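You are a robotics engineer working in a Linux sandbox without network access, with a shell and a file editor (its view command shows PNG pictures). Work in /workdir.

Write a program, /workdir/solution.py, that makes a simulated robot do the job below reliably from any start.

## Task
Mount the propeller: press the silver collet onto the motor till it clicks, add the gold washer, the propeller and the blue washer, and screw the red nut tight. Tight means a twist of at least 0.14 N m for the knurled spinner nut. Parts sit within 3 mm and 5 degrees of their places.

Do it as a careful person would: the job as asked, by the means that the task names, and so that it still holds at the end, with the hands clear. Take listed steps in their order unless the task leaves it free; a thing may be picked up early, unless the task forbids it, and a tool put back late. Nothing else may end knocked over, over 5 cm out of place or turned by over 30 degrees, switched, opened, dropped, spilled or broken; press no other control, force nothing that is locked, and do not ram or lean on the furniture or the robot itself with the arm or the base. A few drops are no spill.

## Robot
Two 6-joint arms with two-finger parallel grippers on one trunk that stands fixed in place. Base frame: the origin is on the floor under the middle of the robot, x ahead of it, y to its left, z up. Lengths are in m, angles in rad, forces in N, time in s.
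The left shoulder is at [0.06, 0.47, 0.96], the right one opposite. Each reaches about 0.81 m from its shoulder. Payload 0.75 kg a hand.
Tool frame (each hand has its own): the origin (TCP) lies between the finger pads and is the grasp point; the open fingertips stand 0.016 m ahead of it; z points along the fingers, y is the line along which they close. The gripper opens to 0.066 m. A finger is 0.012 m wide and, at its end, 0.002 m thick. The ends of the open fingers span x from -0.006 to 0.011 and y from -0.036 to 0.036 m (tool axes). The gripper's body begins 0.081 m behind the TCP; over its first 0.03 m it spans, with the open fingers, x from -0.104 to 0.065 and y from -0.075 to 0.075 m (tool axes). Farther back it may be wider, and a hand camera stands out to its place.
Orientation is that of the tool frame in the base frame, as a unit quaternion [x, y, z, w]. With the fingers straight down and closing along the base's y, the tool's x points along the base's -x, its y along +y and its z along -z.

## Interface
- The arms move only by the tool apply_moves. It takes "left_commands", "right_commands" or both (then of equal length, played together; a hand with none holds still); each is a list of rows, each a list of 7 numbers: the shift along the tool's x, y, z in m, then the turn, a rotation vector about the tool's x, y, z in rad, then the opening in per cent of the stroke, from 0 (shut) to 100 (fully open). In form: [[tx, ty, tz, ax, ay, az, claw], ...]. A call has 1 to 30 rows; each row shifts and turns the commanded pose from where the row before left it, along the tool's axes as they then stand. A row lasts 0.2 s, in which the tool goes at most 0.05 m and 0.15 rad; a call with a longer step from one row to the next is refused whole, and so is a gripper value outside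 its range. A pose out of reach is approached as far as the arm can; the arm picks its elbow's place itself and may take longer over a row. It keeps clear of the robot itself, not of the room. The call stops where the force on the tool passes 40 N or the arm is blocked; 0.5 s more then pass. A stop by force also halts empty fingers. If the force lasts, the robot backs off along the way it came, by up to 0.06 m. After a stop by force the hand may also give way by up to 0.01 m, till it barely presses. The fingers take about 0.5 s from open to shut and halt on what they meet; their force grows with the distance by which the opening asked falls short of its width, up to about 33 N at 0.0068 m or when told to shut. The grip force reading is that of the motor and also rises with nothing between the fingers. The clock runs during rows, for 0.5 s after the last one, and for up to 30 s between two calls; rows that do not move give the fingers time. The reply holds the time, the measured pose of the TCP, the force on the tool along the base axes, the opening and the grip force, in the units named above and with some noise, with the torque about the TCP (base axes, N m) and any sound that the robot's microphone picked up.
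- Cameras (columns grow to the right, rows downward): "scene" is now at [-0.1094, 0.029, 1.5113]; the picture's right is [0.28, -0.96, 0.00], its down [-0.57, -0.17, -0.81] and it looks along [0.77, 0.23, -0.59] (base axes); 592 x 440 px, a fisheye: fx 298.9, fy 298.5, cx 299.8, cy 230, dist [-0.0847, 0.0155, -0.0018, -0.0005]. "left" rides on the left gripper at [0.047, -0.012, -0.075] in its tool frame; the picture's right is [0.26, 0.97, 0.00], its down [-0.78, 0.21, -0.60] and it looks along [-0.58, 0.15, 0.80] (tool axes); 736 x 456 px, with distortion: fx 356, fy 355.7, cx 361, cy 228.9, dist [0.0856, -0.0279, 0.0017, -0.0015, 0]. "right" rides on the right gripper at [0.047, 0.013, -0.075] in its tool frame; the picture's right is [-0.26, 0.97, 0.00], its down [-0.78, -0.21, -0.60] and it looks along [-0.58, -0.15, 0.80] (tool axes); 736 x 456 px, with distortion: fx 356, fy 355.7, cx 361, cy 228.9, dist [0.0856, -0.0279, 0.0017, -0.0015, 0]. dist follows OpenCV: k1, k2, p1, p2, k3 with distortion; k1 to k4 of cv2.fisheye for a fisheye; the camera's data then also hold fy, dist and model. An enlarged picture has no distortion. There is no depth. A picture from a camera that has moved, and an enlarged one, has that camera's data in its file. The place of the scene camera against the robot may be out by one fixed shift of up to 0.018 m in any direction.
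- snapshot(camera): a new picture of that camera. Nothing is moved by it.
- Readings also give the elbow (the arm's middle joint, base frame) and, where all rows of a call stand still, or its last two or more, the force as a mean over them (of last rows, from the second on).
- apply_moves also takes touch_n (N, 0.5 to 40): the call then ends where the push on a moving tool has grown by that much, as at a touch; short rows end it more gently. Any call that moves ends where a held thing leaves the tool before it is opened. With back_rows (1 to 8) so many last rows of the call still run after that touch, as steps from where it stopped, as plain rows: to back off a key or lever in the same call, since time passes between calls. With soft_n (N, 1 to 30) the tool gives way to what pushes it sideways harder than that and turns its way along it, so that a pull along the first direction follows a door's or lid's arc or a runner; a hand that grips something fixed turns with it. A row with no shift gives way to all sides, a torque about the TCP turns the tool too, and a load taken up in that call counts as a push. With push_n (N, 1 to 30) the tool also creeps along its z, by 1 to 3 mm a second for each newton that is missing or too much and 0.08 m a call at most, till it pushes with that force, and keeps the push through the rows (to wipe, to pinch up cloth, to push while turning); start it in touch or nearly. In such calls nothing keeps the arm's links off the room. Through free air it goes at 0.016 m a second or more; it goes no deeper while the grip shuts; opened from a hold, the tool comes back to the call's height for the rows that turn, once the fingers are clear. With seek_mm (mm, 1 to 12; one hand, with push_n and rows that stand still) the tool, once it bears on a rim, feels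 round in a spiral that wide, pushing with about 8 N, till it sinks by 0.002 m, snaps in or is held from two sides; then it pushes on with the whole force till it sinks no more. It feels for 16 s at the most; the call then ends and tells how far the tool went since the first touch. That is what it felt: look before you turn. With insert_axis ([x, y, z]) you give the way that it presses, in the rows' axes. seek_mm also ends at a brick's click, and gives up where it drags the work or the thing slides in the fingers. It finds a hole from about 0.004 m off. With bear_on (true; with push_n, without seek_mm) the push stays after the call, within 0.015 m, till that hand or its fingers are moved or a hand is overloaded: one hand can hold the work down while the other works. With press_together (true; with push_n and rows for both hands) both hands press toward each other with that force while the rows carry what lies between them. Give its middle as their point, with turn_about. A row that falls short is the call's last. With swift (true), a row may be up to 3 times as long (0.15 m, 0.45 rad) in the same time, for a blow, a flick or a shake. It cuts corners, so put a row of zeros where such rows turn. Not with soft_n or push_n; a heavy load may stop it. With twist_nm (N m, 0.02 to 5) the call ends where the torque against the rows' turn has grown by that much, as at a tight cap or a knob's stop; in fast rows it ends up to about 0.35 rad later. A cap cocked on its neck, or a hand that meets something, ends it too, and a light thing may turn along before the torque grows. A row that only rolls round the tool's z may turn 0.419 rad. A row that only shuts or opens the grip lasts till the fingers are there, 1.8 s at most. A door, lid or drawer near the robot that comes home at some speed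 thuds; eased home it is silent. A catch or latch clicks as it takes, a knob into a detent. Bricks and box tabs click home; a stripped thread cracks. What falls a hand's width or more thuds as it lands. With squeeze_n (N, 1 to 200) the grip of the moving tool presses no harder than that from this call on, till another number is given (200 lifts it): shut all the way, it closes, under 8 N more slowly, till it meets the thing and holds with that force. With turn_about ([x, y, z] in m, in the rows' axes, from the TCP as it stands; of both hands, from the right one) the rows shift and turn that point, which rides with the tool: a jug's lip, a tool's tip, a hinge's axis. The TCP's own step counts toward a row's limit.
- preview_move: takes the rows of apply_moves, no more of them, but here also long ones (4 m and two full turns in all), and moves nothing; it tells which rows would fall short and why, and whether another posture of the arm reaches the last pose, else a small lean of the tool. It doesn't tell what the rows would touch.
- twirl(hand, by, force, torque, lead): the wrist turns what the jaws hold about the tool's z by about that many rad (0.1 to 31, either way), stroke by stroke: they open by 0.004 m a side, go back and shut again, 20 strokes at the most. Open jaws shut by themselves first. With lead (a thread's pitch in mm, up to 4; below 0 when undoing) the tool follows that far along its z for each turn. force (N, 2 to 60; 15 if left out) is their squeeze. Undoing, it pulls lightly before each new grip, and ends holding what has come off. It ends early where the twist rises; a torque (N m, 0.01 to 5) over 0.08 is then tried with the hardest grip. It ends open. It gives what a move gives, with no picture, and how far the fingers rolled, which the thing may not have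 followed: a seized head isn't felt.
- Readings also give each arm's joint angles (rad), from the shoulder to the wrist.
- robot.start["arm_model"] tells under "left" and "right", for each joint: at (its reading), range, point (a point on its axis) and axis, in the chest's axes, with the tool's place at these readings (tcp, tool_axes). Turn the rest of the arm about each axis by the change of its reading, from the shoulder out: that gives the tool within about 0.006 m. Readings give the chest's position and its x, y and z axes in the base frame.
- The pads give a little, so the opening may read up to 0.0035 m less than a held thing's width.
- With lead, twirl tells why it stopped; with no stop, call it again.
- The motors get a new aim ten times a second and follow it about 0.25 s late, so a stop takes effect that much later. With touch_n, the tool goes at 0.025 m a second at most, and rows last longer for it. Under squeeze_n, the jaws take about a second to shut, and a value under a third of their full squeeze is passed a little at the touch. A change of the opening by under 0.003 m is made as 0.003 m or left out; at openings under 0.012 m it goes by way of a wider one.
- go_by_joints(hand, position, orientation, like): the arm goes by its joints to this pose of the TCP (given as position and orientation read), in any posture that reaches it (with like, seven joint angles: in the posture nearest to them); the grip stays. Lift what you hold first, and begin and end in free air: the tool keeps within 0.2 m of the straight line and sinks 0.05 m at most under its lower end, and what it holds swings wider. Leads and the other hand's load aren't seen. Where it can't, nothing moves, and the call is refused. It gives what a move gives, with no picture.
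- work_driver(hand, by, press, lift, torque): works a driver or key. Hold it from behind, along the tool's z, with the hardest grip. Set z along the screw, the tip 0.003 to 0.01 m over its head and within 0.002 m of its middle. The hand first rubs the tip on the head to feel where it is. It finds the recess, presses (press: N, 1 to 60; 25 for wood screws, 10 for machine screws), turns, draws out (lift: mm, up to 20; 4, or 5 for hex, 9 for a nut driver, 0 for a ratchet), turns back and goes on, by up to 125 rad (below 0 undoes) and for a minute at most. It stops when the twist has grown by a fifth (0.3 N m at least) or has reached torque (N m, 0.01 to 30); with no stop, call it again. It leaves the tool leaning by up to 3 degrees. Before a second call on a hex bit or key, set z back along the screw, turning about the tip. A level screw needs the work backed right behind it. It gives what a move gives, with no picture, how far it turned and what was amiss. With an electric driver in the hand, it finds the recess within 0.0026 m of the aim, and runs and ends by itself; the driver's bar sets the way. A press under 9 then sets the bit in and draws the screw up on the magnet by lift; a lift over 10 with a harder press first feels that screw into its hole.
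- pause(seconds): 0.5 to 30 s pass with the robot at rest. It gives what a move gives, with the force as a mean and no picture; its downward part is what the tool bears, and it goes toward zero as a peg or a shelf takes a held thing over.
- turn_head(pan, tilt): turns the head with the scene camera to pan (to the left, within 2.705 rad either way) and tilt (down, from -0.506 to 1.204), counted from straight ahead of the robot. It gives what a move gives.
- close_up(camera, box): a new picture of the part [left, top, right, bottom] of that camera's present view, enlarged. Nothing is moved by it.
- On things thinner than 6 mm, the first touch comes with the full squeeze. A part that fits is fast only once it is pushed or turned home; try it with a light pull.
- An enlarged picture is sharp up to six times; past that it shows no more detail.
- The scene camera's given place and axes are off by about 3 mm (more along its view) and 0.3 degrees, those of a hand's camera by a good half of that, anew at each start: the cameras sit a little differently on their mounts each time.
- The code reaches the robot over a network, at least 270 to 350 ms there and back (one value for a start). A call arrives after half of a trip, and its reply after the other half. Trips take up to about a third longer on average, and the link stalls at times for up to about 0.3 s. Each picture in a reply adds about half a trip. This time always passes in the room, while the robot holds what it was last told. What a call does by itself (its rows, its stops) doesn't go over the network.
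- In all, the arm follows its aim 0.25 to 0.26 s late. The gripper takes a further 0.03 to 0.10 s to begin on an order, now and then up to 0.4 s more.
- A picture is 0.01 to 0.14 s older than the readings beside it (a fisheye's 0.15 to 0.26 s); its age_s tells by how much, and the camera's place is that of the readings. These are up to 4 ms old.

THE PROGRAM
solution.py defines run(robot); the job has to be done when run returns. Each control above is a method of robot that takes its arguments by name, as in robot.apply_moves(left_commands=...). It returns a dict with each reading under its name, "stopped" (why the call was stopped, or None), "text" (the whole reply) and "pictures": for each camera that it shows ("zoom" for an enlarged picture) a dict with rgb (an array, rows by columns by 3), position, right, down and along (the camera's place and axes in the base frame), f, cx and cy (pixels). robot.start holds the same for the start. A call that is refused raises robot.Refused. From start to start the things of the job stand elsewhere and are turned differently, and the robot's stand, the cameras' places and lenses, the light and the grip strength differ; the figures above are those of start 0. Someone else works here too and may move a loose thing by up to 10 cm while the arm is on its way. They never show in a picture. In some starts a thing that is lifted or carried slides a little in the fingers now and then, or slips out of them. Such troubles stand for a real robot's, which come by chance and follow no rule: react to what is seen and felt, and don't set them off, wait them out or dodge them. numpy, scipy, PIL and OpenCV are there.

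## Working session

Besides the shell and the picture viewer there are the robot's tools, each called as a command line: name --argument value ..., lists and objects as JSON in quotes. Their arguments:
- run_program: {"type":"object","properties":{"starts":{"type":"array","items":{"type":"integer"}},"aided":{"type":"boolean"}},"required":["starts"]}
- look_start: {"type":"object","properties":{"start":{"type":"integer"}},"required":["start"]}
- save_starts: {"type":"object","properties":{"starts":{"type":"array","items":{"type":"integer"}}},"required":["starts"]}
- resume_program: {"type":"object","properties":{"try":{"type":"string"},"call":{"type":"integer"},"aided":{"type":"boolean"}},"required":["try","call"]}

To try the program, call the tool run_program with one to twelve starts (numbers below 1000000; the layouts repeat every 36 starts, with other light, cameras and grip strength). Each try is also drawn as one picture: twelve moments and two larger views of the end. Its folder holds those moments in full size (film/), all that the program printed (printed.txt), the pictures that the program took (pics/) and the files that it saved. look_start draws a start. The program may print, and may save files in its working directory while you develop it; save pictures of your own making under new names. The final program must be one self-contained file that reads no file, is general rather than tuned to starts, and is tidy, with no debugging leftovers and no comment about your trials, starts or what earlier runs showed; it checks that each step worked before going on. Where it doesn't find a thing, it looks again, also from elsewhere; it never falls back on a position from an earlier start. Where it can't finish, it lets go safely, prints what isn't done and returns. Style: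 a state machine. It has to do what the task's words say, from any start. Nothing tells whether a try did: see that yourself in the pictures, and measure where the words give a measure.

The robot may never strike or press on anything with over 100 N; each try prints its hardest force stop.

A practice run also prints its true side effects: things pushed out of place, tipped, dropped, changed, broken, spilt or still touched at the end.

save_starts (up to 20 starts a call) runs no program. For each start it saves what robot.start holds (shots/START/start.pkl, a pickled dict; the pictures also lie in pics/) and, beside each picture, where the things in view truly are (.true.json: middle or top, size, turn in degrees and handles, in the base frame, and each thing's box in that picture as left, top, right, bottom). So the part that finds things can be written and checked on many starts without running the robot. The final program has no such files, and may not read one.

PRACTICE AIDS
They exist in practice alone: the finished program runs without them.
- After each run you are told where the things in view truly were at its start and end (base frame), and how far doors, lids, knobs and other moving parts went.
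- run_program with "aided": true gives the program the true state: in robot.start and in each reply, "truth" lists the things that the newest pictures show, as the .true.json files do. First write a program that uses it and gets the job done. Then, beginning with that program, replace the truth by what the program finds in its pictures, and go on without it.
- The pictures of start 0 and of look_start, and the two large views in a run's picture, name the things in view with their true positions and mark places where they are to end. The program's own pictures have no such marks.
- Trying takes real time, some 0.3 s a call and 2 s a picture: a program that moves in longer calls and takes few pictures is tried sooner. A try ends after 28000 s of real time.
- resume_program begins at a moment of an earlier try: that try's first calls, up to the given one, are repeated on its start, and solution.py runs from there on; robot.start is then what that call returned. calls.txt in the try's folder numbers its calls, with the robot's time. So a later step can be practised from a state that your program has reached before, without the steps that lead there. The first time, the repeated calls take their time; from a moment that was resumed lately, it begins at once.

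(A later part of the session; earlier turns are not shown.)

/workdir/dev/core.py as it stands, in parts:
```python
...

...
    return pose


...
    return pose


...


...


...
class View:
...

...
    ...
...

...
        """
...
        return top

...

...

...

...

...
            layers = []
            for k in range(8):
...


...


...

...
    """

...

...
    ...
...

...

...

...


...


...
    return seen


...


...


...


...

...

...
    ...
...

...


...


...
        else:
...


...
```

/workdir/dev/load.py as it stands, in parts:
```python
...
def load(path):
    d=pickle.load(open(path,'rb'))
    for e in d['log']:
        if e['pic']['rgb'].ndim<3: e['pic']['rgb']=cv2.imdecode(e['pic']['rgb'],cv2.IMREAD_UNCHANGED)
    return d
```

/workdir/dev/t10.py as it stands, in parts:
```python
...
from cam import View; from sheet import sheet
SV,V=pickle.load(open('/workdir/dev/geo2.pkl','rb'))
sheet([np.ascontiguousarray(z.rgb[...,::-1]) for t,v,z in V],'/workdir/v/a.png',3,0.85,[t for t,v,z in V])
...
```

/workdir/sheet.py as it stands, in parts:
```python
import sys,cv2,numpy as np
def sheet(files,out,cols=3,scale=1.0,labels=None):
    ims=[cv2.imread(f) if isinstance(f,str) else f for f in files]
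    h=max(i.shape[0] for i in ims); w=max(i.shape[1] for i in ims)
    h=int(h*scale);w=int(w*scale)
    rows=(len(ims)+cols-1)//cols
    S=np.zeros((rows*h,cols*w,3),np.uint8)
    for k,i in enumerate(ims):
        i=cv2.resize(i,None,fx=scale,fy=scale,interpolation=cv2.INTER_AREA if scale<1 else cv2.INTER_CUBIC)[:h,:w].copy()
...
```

View /workdir/v/a.png

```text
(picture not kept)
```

View /workdir/v/b.png

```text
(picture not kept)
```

```bash
cd /workdir; mkdir -p src; cat > src/00_head.py <<'E'
"""Mount a propeller: collet, gold washer, propeller, blue washer and spinner nut.

The head camera maps the bench.  The grain of the bench top in that map tells where a hand
camera truly is, which calibrates the soft arms.  Parts are located by fitting their outlines
to the pictures, on the bench, in the fingers and on the motor.  A state machine takes each
part through finding, picking, aligning, seating and checking, and then screws the nut tight.

Lengths are in metres and angles in radians; poses are 4 x 4 matrices in the base frame.
"""
import enum
import itertools
from dataclasses import dataclass, field

import cv2
import numpy as np
from scipy.optimize import least_squares
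from scipy.spatial.transform import Rotation

MM = 0.001
DEG = np.pi / 180
UP = np.array([0.0, 0.0, 1.0])
BENCH_Z = 0.86
E
cat > src/10_geometry.py <<'E'


# ---------------------------------------------------------------- geometry

def unit(v):
    v = np.asarray(v, float)
    return v / (np.linalg.norm(v, axis=-1, keepdims=True) + 1e-12)


def norm(v):
    return np.linalg.norm(v, axis=-1)


def wrap(angle):
    return (angle + np.pi) % (2 * np.pi) - np.pi


def rot(vector):
    return Rotation.from_rotvec(vector).as_matrix()


def rotvec(matrix):
    return Rotation.from_matrix(matrix).as_rotvec()


def frame(position=(0.0, 0.0, 0.0), axes=np.eye(3)):
    """Pose, or stack of poses, from positions and rotation matrices."""
    position, axes = np.asarray(position, float), np.asarray(axes, float)
    pose = np.zeros(np.broadcast_shapes(position.shape[:-1], axes.shape[:-2]) + (4, 4))
    pose[..., :3, :3], pose[..., :3, 3], pose[..., 3, 3] = axes, position, 1.0
    return pose


def spin(axis, angle):
    """Pose, or stack of poses, that turns about the x, y or z axis (0, 1, 2)."""
    angle = np.asarray(angle, float)
    pose = np.broadcast_to(np.eye(4), angle.shape + (4, 4)).copy()
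    i, j = (axis + 1) % 3, (axis + 2) % 3
    pose[..., i, i] = pose[..., j, j] = np.cos(angle)
    pose[..., j, i], pose[..., i, j] = np.sin(angle), -np.sin(angle)
    return pose


def inverse(pose):
    axes = np.swapaxes(pose[..., :3, :3], -1, -2)
    return frame(-(axes @ pose[..., :3, 3:])[..., 0], axes)


def apply(pose, points):
    return np.asarray(points) @ pose[:3, :3].T + pose[:3, 3]


def shifted(pose, shift):
    return frame(pose[..., :3, 3] + shift, pose[..., :3, :3])


def nudged(pose, step):
    """The pose shifted by step[:3] and turned about its own origin by step[3:], in base axes."""
    return frame(pose[:3, 3] + step[:3], rot(step[3:]) @ pose[:3, :3])


def difference(pose, other):
    """The step that nudges `other` onto `pose`."""
    return np.r_[pose[:3, 3] - other[:3, 3], rotvec(pose[:3, :3] @ other[:3, :3].T)]


def angle_between(a, b):
    return np.arccos(np.clip(np.sum(unit(a) * unit(b), -1), -1, 1))


def grid(*ranges):
    return np.stack(np.meshgrid(*ranges, indexing="ij"), -1).reshape(-1, len(ranges))


def span(half, step):
    count = int(round(half / step))
    return step * np.arange(-count, count + 1)
E
cat > src/20_view.py <<'E'


# ---------------------------------------------------------------- pictures

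class View:
    """A picture with its camera: pose (x right, y down, z ahead), lens and white balance."""

    def __init__(self, rgb, pose, focal, centre, model=None, lens=None, wood=None):
        self.rgb, self.pose, self.model, self.lens = rgb, pose, model, lens
        self.focal, self.centre = np.asarray(focal, float), np.asarray(centre, float)
        self.wood = wood
        self.valid = None
        self.fingers = None
        self.maps = {}

    @classmethod
    def of(cls, picture):
        axes = np.array([picture["right"], picture["down"], picture["along"]], float).T
        pose = frame(picture["position"], Rotation.from_matrix(axes).as_matrix())
        return cls(picture["rgb"], pose, (picture["f"], picture.get("fy", picture["f"])),
                   (picture["cx"], picture["cy"]), picture.get("model"), picture.get("dist"))

    @property
    def eye(self):
        return self.pose[:3, 3]

    def distort(self, x, y):
        if self.model == "fisheye":
            r = np.hypot(x, y) + 1e-12
            t = np.arctan(r)
            gain = t * np.polyval([*self.lens[3::-1], 1.0], t * t) / r
            return x * gain, y * gain
        if self.model:
            k1, k2, p1, p2, k3 = self.lens
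            r2 = np.minimum(x * x + y * y, 2.5)
            gain = 1 + r2 * (k1 + r2 * (k2 + r2 * k3))
            return (x * gain + 2 * p1 * x * y + p2 * (r2 + 2 * x * x),
                    y * gain + 2 * p2 * x * y + p1 * (r2 + 2 * y * y))
        return x, y

    def project(self, points):
        local = (np.asarray(points) - self.eye) @ self.pose[:3, :3]
        depth = np.maximum(local[..., 2], 1e-4)
        plane = self.distort(local[..., 0] / depth, local[..., 1] / depth)
        return np.stack(plane, -1) * self.focal + self.centre

    def contains(self, pixels, margin=2):
        height, width = self.rgb.shape[:2]
        return ((pixels >= margin) & (pixels < (width - margin, height - margin))).all(-1)

    def pixel_size(self, point):
        return ((point - self.eye) @ self.pose[:3, 2]) / self.focal[0]

    def from_above(self, corner, size, step):
        """This picture as a camera at the same place would take it looking straight down.

        Rows run along x and columns along y of the bench top, from `corner` on.
        """
        focal = (self.eye[2] - BENCH_Z) / step
        axes = np.array([[0.0, 1.0, 0.0], [1.0, 0.0, 0.0], [0.0, 0.0, -1.0]])
        centre = ((self.eye[:2] - corner) / step)[::-1]
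        cells = grid(np.arange(size[0]), np.arange(size[1])) * step + corner
        pixels = self.project(np.c_[cells, np.full(len(cells), BENCH_Z)])
        pixels = pixels.reshape(*size, 2).astype(np.float32)
        top = View(cv2.remap(self.rgb, pixels, None, cv2.INTER_LINEAR), frame(self.eye, axes),
                   (focal, focal), centre, wood=self.wood)
        top.valid = self.contains(pixels)
        return top

    def reduced(self, factor):
        """The same view with pixels that are `factor` times as large."""
        rgb = cv2.resize(self.rgb, None, fx=1 / factor, fy=1 / factor, interpolation=cv2.INTER_AREA)
        small = View(rgb, self.pose, self.focal / factor, (self.centre + 0.5) / factor - 0.5,
                     self.model, self.lens, self.wood)
        small.fingers = self.fingers
        return small

    def tones(self):
        """Log brightness, log red/green and log green/blue of each pixel."""
        logs = np.log(cv2.GaussianBlur(self.rgb.astype(np.float32), (0, 0), 0.8) + 4)
        return np.dstack([logs.max(2), logs[..., 0] - logs[..., 1], logs[..., 1] - logs[..., 2]])

    def find_wood(self):
        """The tone of the bench top, which serves as this camera's white balance."""
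        tones = self.tones()[::3, ::3].reshape(-1, 3)
        brown = ((tones > (3.8, 0.08, 0.12)) & (tones < (5.54, 0.6, 0.8))).all(1)
        return np.median(tones[brown], 0) if brown.sum() > 500 else None

    def colour(self, name):
        """How well each pixel fits the named colour, from 0 to 1."""
        if name not in self.maps:
            tones = self.tones() - np.float32(self.wood)
            low, high, soft = (np.float32(x) for x in COLOURS[name])
            fit = np.clip(1 + np.minimum(tones - low, high - tones) / soft, 0, 1).min(2)
            self.maps[name] = fit if self.valid is None else fit * self.valid
        return self.maps[name]

    def edges(self):
        """Edge strength from 0 to 1 for each of eight edge directions, a little spread out."""
        if "edges" not in self.maps:
            image = cv2.GaussianBlur(self.rgb.astype(np.float32), (0, 0), 0.7)
            level = cv2.GaussianBlur(image, (0, 0), 2.5) + 12
            across, down = (contrast(cv2.Sobel(image, -1, *d) / 8 / level) for d in ((1, 0), (0, 1)))
            xx, yy, xy = ((a * b).sum(2) for a, b in ((across, across), (down, down), (across, down)))
            strength, direction = np.sqrt(xx + yy), np.arctan2(2 * xy, xx - yy)
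            strength = strength / (strength + 0.08)
            layers = []
            for k in range(8):
                layer = strength * np.maximum(np.cos(direction - k * np.pi / 4), 0) ** 2
                layer = cv2.GaussianBlur(cv2.dilate(layer, np.ones((2, 2))), (0, 0), 0.8)
                layers.append(layer)
            self.maps["edges"] = np.array(layers)
        return self.maps["edges"]


def contrast(change):
    """A relative change of colour, weighted so that hue counts for more than shade."""
    shade = change.mean(-1, keepdims=True)
    return 0.5 * shade + 1.5 * (change - shade)


# Ranges of brightness, red/green and green/blue (logs, relative to the wood), and their softness.
COLOURS = {
    "wood": ((-1.2, -0.06, -0.1), (0.7, 0.06, 0.1), (0.2, 0.04, 0.06)),
    "red": ((-1.3, 0.45, -0.7), (1.5, 4.0, 0.15), (0.3, 0.2, 0.2)),
    "gold": ((-1.3, -0.25, 0.45), (1.5, 0.25, 4.0), (0.3, 0.1, 0.2)),
    "blue": ((-1.3, -4.0, -2.0), (1.5, -0.75, -0.75), (0.3, 0.2, 0.15)),
    "orange": ((-0.3, 0.17, 0.1), (1.5, 0.7, 0.9), (0.3, 0.08, 0.1)),
    "grey": ((-1.2, -0.6, -0.65), (0.3, -0.25, -0.28), (0.3, 0.1, 0.1)),
    "silver": ((-0.4, -0.5, -0.6), (1.5, -0.15, -0.15), (0.4, 0.1, 0.1)),
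    "black": ((-4.0, -0.6, -0.7), (-1.1, 0.2, 0.1), (0.3, 0.2, 0.2)),
}
E
cat > src/30_shapes.py <<'E'


# ---------------------------------------------------------------- shapes and outline fitting

class Shape:
    """A turned part.  Its z axis points up once it is mounted; its origin is at its base.

    The profile lists (radius, height, sharp) in mm, outward along the base and then upward.
    Marks are further points (x, y, z in mm) by colour that help to tell it from other things.
    """

    CELL = 0.25 * MM

    def __init__(self, name, colour, profile, marks=None):
        self.name, self.colour = name, colour
        self.profile = np.array([p[:2] for p in profile], float) * MM
        self.sharp = np.array([bool(p[2]) for p in profile])
        self.radius, self.height = self.profile.max(0)
        self.middle = np.array([0.0, 0.0, self.height / 2])
        self.marks = {c: np.array(points, float) * MM for c, points in (marks or {}).items()}
        size = (np.array([self.height, self.radius]) / self.CELL).astype(int) + 6
        section = np.zeros(size + (0, 4), np.uint8)
        corners = (self.profile / self.CELL + (4, 2)).round().astype(np.int32)
        corners[self.profile[:, 0] == 0, 0] = 0
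        cv2.fillPoly(section, [corners], 1)
        self.section = cv2.erode(section, np.ones((3, 3)))[:, 4:] > 0

    def holds(self, points):
        """Which of these points, in the shape's own frame, lie inside it."""
        rows = np.clip(points[..., 2] / self.CELL + 2.5, 0, self.section.shape[0] - 1)
        columns = np.hypot(points[..., 0], points[..., 1]) / self.CELL + 0.5
        columns = np.minimum(columns, self.section.shape[1] - 1)
        return self.section[rows.astype(int), columns.astype(int)]

    def faces(self, step):
        """Rings (radius, height) that cover the surface, with the outward normal of each."""
        for a, b in zip(self.profile[:-1], self.profile[1:]):
            count = max(1, int(round(norm(b - a) / step)))
            for t in (np.arange(count) + 0.5) / count:
                yield a + t * (b - a), unit([b[1] - a[1], a[0] - b[0]])

    def surface(self, step):
        """Points all over the surface, and their normals."""
        points, normals = [], []
        for (radius, height), (out, up) in self.faces(step):
            count = max(4, int(2 * np.pi * radius / step))
            points.append(ring(radius, height, count))
            normals.append(ring(out, up, count))
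        return np.vstack(points), np.vstack(normals)

    def outline(self, eye, step):
        """Points on rims and silhouettes as seen from `eye`, and the directions across them."""
        points, normals = [], []
        for radius, height in self.profile[self.sharp]:
            rim = ring(radius, height, max(12, int(2 * np.pi * radius / step)))
            points.append(rim)
            normals.append(unit(np.cross(np.cross(UP, rim), rim - eye)))
        bearing, distance = np.arctan2(eye[1], eye[0]), np.hypot(eye[0], eye[1])
        for (radius, height), (out, up) in self.faces(step):
            cosine = (out * radius - up * (eye[2] - height)) / (out * distance + 1e-12)
            if abs(cosine) < 1:
                turn = bearing + np.array([-1, 1]) * np.arccos(cosine)
                radial = np.c_[np.cos(turn), np.sin(turn), np.zeros(2)]
                points.append(radius * radial + height * UP)
                normals.append(out * radial + up * UP)
        return np.vstack(points), np.vstack(normals)


def ring(radius, height, count):
    turn = (np.arange(count) + 0.5) * 2 * np.pi / count
    return np.c_[radius * np.cos(turn), radius * np.sin(turn), np.full(count, height)]


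def in_fingers(points, width):
    """Which of these points, in the tool frame, lie in the fingers at that opening."""
    x, y, back = points[..., 0], np.abs(points[..., 1]) - width / 2, 17 * MM - points[..., 2]
    return ((back > 0) & (x > -1 * MM - 0.41 * back) & (x < 8 * MM + 0.22 * back)
            & (y > 0.1 * back - 1.5 * MM) & (y < 2 * MM + 0.42 * back))


SIGHT_LINE = np.geomspace(0.4 * MM, 60 * MM, 22)[:, None, None]


def visible(view, points, solids):
    """Which points the view shows, past the given (shape, pose) solids and the fingers."""
    line = points + SIGHT_LINE * unit(view.eye - points)
    seen = view.contains(view.project(points), 4)
    for shape, pose in solids:
        seen &= ~shape.holds(apply(inverse(pose), line)).any(0)
    if view.fingers:
        tool, width = view.fingers
        seen &= ~in_fingers(apply(inverse(tool), line), width).any(0)
    return seen


def seen_outline(view, shape, pose, step, others=()):
    points, normals = shape.outline(apply(inverse(pose), view.eye), step)
    points, normals = apply(pose, points), normals @ pose[:3, :3].T
    seen = visible(view, points, [(shape, pose), *others])
    return points[seen], normals[seen]


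def seen_marks(view, shape, pose, others=()):
    """Visible points of the shape, by the colour that they should show."""
    points, normals = shape.surface(shape.radius / 3)
    points, normals = apply(pose, points), normals @ pose[:3, :3].T
    facing = np.sum(normals * unit(view.eye - points), 1) > 0.35
    groups = [(shape.colour, points[facing])]
    groups += [(colour, apply(pose, marks)) for colour, marks in shape.marks.items()]
    groups = [(c, p[visible(view, p, [(shape, pose), *others])]) for c, p in groups if len(p)]
    return [(c, p[::len(p) // 40 + 1]) for c, p in groups if len(p)]


def look_up(view, image, points, layers=None):
    """Values of a map (or of the given layer for each point) where the points appear."""
    pixels = np.rint(view.project(points)).astype(int)
    inside = view.contains(pixels, 0)
    pixels *= inside[..., None]
    if layers is None:
        return image[pixels[..., 1], pixels[..., 0]] * inside
    return image[layers, pixels[..., 1], pixels[..., 0]] * inside


def colour_score(view, shape, pose, shifts, others=()):
    scores = [look_up(view, view.colour(colour), points + shifts[:, None]).mean(1)
              for colour, points in seen_marks(view, shape, pose, others)]
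    return np.mean(scores, 0) if scores else np.zeros(len(shifts))


def scan(view, shape, pose, shifts, others=()):
    """How well the view agrees with the shape at this pose moved by each of the shifts."""
    points, normals = seen_outline(view, shape, pose, 2.5 * MM, others)
    if len(points) < 8:
        return np.zeros(len(shifts))
    across = view.project(points + MM * normals) - view.project(points)
    layers = np.rint(np.arctan2(across[:, 1], across[:, 0]) * 8 / np.pi).astype(int) % 8
    edges = look_up(view, view.edges(), points + shifts[:, None], layers).mean(1)
    return edges * (0.3 + colour_score(view, shape, pose, shifts, others))


class Edges:
    """The edge strength across a shape's outline, sampled in one or more views."""

    SAMPLES = 41

    def __init__(self, views, shape, pose, reach, others):
        self.offsets = np.linspace(-reach, reach, self.SAMPLES)
        centre = apply(pose, shape.middle)
        rows, strengths, pixels = [np.zeros((0, 6))], [np.zeros((0, self.SAMPLES))], [[]]
        for view in views:
            pixel = view.pixel_size(centre)
            step = max(1.2 * MM, 3 * pixel)
            points, normals = seen_outline(view, shape, pose, step, others)
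            if len(points):
                strengths.append(self.sample(view, points, normals, step, pixel))
                rows.append(np.c_[normals, np.cross(points - pose[:3, 3], normals)])
                pixels.append(np.full(len(points), pixel))
        self.jacobian, self.strength = np.vstack(rows), np.vstack(strengths)
        self.noise = 0.1 * MM + 0.4 * np.concatenate(pixels)

    def sample(self, view, points, normals, step, pixel):
        along = unit(np.cross(normals, points - view.eye))
        spacing = self.offsets[1] - self.offsets[0]
        lines = points[:, None] + self.offsets[:, None] * normals[:, None]
        colours = np.mean([cv2.remap(view.rgb, view.project(lines + t * step * along[:, None])
                                     .astype(np.float32), None, cv2.INTER_LINEAR,
                                     borderMode=cv2.BORDER_REPLICATE)
                           for t in (-0.4, -0.2, 0, 0.2, 0.4)], 0, dtype=np.float32)
        width = max(0.8 * pixel / spacing, 0.6)
        sharp, level = (cv2.GaussianBlur(colours, (0, 1), sigma, borderType=cv2.BORDER_REPLICATE)
                        for sigma in (width, 5 * width))
        strength = norm(contrast(np.gradient(sharp, axis=1) * 2 * width / (level + 12)))
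        return strength / (strength + 0.06)

    def best_step(self, spread, rng):
        """The step of the pose, among many tried at random, that puts most of it on edges."""
        strength = self.strength - self.strength.mean(1, keepdims=True)
        strength = np.pad(strength.astype(np.float32), ((0, 0), (1, 1)))
        spacing, index = self.offsets[1] - self.offsets[0], np.arange(len(strength))
        best, scale = np.zeros(6), 1.0
        for blur in (2.0, 1.5, 1.0, 0.6):
            smooth = cv2.GaussianBlur(strength, (0, 1), blur)
            draws = best + scale * rng.standard_normal((900, 6)) * rng.random((900, 1)) ** 0.5
            draws[0] = best
            slots = draws @ (self.jacobian @ spread).T / spacing + self.SAMPLES / 2 + 1
            score = smooth[index, np.clip(slots, 0, self.SAMPLES + 1).astype(int)].mean(1)
            best, scale = draws[np.argmax(score - 0.003 * (draws ** 2).sum(1))], scale / 2
        return spread @ best

    def nearest(self):
        """For each outline point the offset of the most likely edge, and its weight."""
        s, index = self.strength, np.arange(len(self.strength))
        peak = np.zeros_like(s)
        peak[:, 1:-1] = s[:, 1:-1] * (s[:, 1:-1] >= s[:, :-2]) * (s[:, 1:-1] > s[:, 2:])
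        closeness = 1 / (1 + (self.offsets / (2.5 * self.noise[:, None])) ** 2)
        k = np.clip(np.argmax(peak ** 2 * closeness, 1), 1, self.SAMPLES - 2)
        before, at, after = s[index, k - 1], s[index, k], s[index, k + 1]
        part = np.clip(0.5 * (before - after) / np.minimum(before - 2 * at + after, -1e-6), -1, 1)
        offset = self.offsets[k] + part * (self.offsets[1] - self.offsets[0])
        weight = np.clip(peak[index, k] / 0.5, 0, 1) ** 2 / (1 + (offset / (1.5 * self.noise)) ** 2)
        return offset, weight


@dataclass
class Fit:
    pose: np.ndarray
    support: float
    colour: float

    @property
    def score(self):
        return self.support * (0.3 + self.colour)


def leeway(shift, turn, axes=np.eye(3)):
    """How far a pose may be off: shifts (mm) and turns (degrees) along the given axes."""
    spread = np.zeros((6, 6))
    spread[:3, :3] = axes * np.asarray(shift) * MM
    spread[3:, 3:] = axes * np.asarray(turn) * DEG
    return spread


def fit(views, shape, pose, spread, others=(), reach=3 * MM):
    """The pose near the given one at which the shape's outline lies on edges in the views."""
    rng = np.random.default_rng(0)
    axis = pose[:3, 2]
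    spread = spread.copy()
    spread[3:] -= np.outer(axis, axis @ spread[3:])
    spread[:3] -= np.cross(spread[3:].T, axis * shape.middle[2]).T
    start, found, weight = pose, np.zeros(6), np.zeros(1)
    for stage in range(7):
        edges = Edges(views, shape, pose, reach if stage < 1 else 1.5 * MM, others)
        if len(edges.strength) < 12:
            return Fit(start, 0.0, 0.0)
        if stage < 2:
            scale = min(1.0, 0.6 * edges.offsets[-1] / norm(edges.jacobian @ spread).mean())
            found += np.linalg.pinv(spread) @ edges.best_step(spread * scale, rng)
        else:
            offset, weight = edges.nearest()
            rows = edges.jacobian @ spread / edges.noise[:, None]
            weighted = 0.2 * rows.T * weight
            found += np.linalg.solve(weighted @ rows + np.eye(6),
                                     weighted @ (offset / edges.noise) - found)
        pose = nudged(start, spread @ found)
    colours = [colour_score(v, shape, pose, np.zeros((1, 3)), others)[0] for v in views]
    return Fit(pose, float(weight.mean()), float(np.mean(colours)))
E
cat > src/35_parts.py <<'E'


def washer(name, colour, bore, radius, height, marks=None):
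    corners = [(bore, 0), (radius, 0), (radius, height), (bore, height), (bore, 0)]
    return Shape(name, colour, [(*c, i < 4) for i, c in enumerate(corners)], marks)


COLLET = Shape("silver collet", "silver", [
    (3.2, 14, 0), (3.2, 0, 1), (8.5, 0, 1), (8.5, 5, 1), (6, 5, 1), (6, 16, 1), (4, 18, 0),
    (4, 47, 0), (3, 48, 1), (0, 48, 0), (0, 14, 0)])
GOLD = washer("gold washer", "gold", 6.3, 14, 13)
PROPELLER = washer("propeller", "grey", 4.5, 12, 12, {
    "grey": [(x * s, y, 6) for s in (-1, 1) for x in range(25, 96, 10) for y in (-3, 3)],
    "orange": [(x * s, 0, 6) for s in (-1, 1) for x in (110, 114, 118, 122)]})
BLUE = washer("blue washer", "blue", 4.3, 12, 5)
NUT = Shape("red nut", "red", [
    (4, 14, 0), (4, 0, 1), (15, 0, 1), (15, 14, 1), (14.5, 18, 0), (13.2, 23, 0), (11, 28, 0),
    (8, 33, 0), (4.5, 37, 0), (2, 38.7, 0), (0, 39, 0), (0, 14, 0)])
MOTOR = Shape("motor", "black", [
    (0, 60, 0), (21, 60, 1), (21, 88, 1), (21, 91, 1), (7, 100, 0), (7, 102, 1), (3, 102, 0),
    (3, 116, 0), (2, 117, 1), (0, 117, 0)])
E
cat > build.py <<'E'
import glob,sys
src=''.join(open(f).read() for f in sorted(glob.glob('/workdir/src/*.py')))
open('/workdir/dev/core.py','w').write(src)
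if len(sys.argv)>1: open('/workdir/solution.py','w').write(src)
E
python3 build.py
cat > dev/dbg.py <<'E'
import sys; sys.path.insert(0,'/workdir/dev'); sys.path.insert(0,'/workdir')
import pickle, time, core
from core import *
from sheet import sheet
np.set_printoptions(precision=4,suppress=True,linewidth=160)
def overlay(view,items,centre=None,half=0.03,size=600,others=()):
    """crop round centre, enlarged, with outlines"""
    if centre is None: centre=apply(items[0][1],items[0][0].middle)
    c=view.project(centre); r=half/view.pixel_size(centre); s=size/(2*r)
    M=np.array([[s,0,size/2-s*c[0]],[0,s,size/2-s*c[1]]])
    im=cv2.warpAffine(np.ascontiguousarray(view.rgb[...,::-1]),M,(size,size),flags=cv2.INTER_CUBIC)
    im=(255*(im/255.)**0.8).astype(np.uint8)
    cols=[(0,255,0),(255,255,0),(255,0,255),(0,255,255),(255,255,255)]
    for k,(sh,po) in enumerate(items):
        P,N=seen_outline(view,sh,po,1.2*MM,others)
        for u in view.project(P)@M[:,:2].T+M[:,2]:
            if np.abs(u).max()<5000: cv2.circle(im,(int(u[0]*16),int(u[1]*16)),14,cols[k%5],-1,cv2.LINE_AA,4)
    return im
def conv(o):
    return View(o.rgb,frame(o.p,o.R),o.f,o.c,o.model,o.k)
def lying(yaw,tilt=90*DEG): return spin(2,yaw)@spin(1,tilt)
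E
cat > dev/t13.py <<'E'
from dbg import *
import cam
SV,V=pickle.load(open('/workdir/dev/geo2.pkl','rb'))
Z=[]
for t,v,z in V:
    w=conv(v); z=conv(z); z.wood=w.find_wood(); Z.append(z)
S=[conv(s) for s in SV]
for s in S: s.wood=S[0].find_wood()
def find(view,shape,Rs,c,others=()):
    sm=view.reduced(max(1,0.6*MM/view.pixel_size(np.array(c)))); best=(0,)
    sh=grid(span(.02,.001),span(.02,.001),[0])
    for R in Rs:
        p=R.copy(); p[:3,3]=np.array(c)-R[:3,:3]@shape.middle
        s=scan(sm,shape,p,sh); k=s.argmax()
        if s[k]>best[0]: best=(s[k],shifted(p,sh[k]))
    return best
ims=[]
for k,shape,Rs,c in((0,COLLET,[lying(y*DEG,96*DEG) for y in range(0,360,10)],(0.455,0.23,0.866)),(1,GOLD,[np.eye(4)],(0.502,0.175,0.8665)),(2,PROPELLER,[spin(2,-94*DEG)],(0.403,0.21,0.866)),(5,NUT,[lying(y*DEG) for y in range(0,360,10)],(0.458,-0.183,0.875)),(6,BLUE,[np.eye(4)],(0.416,-0.102,0.8815))):
    t=time.time(); s,p=find(Z[k],shape,Rs,c); t1=time.time()
    f=fit([Z[k]],shape,p,leeway((2,2,0.01),(0.01,0.01,5)))
    print(shape.name,s,apply(f.pose,shape.middle),f.pose[:3,2],f.support,f.colour,t1-t,time.time()-t1)
    ims.append(overlay(Z[k],[(shape,f.pose)],half=0.028 if k in(0,5) else 0.02))
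p=frame((0.5,0.05,0.86)); s,p=find(Z[3],MOTOR,[np.eye(4)],(0.5,0.05,0.86+MOTOR.middle[2]))
f=fit([Z[3],Z[8]],MOTOR,p,leeway((2,2,2),(0.01,0.01,.01)));print(f)
for k in(3,8,4): ims.append(overlay(Z[k],[(MOTOR,f.pose)],centre=f.pose[:3,3]+[0,0,0.09],half=0.035))
sheet(ims,'/workdir/v/a.png',3,1)
E
cd dev; python3 t13.py
```

```text
silver collet 0.4014514 [0.4509 0.2256 0.866 ] [-0.0227  0.9943 -0.1045] 0.600623284390177 0.40095430612564087 1.436976432800293 0.20514607429504395
gold washer 0.8825096 [0.4988 0.1697 0.8665] [-0.  0.  1.] 0.7731601844520505 0.9484612941741943 0.03525733947753906 0.12099766731262207
propeller 0.431481 [0.4012 0.2053 0.866 ] [-0. -0.  1.] 0.3469374193454254 0.7922558784484863 0.029905080795288086 0.11367201805114746
red nut 0.7743331 [ 0.4533 -0.1889  0.875 ] [-0.0234 -0.9997  0.    ] 0.695661399952991 0.9664700031280518 1.0185432434082031 0.1399834156036377
blue washer 0.8920875 [ 0.4116 -0.1066  0.8815] [0. 0. 1.] 0.6904073768870994 0.9354838728904724 0.03569483757019043 0.10654258728027344
Fit(pose=array([[ 1.    , -0.    , -0.    ,  0.5045],
       [-0.    ,  1.    , -0.    ,  0.0474],
       [ 0.    ,  0.    ,  1.    ,  0.861 ],
       [ 0.    ,  0.    ,  0.    ,  1.    ]]), support=0.45852950246774876, colour=0.3714445233345032)
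```

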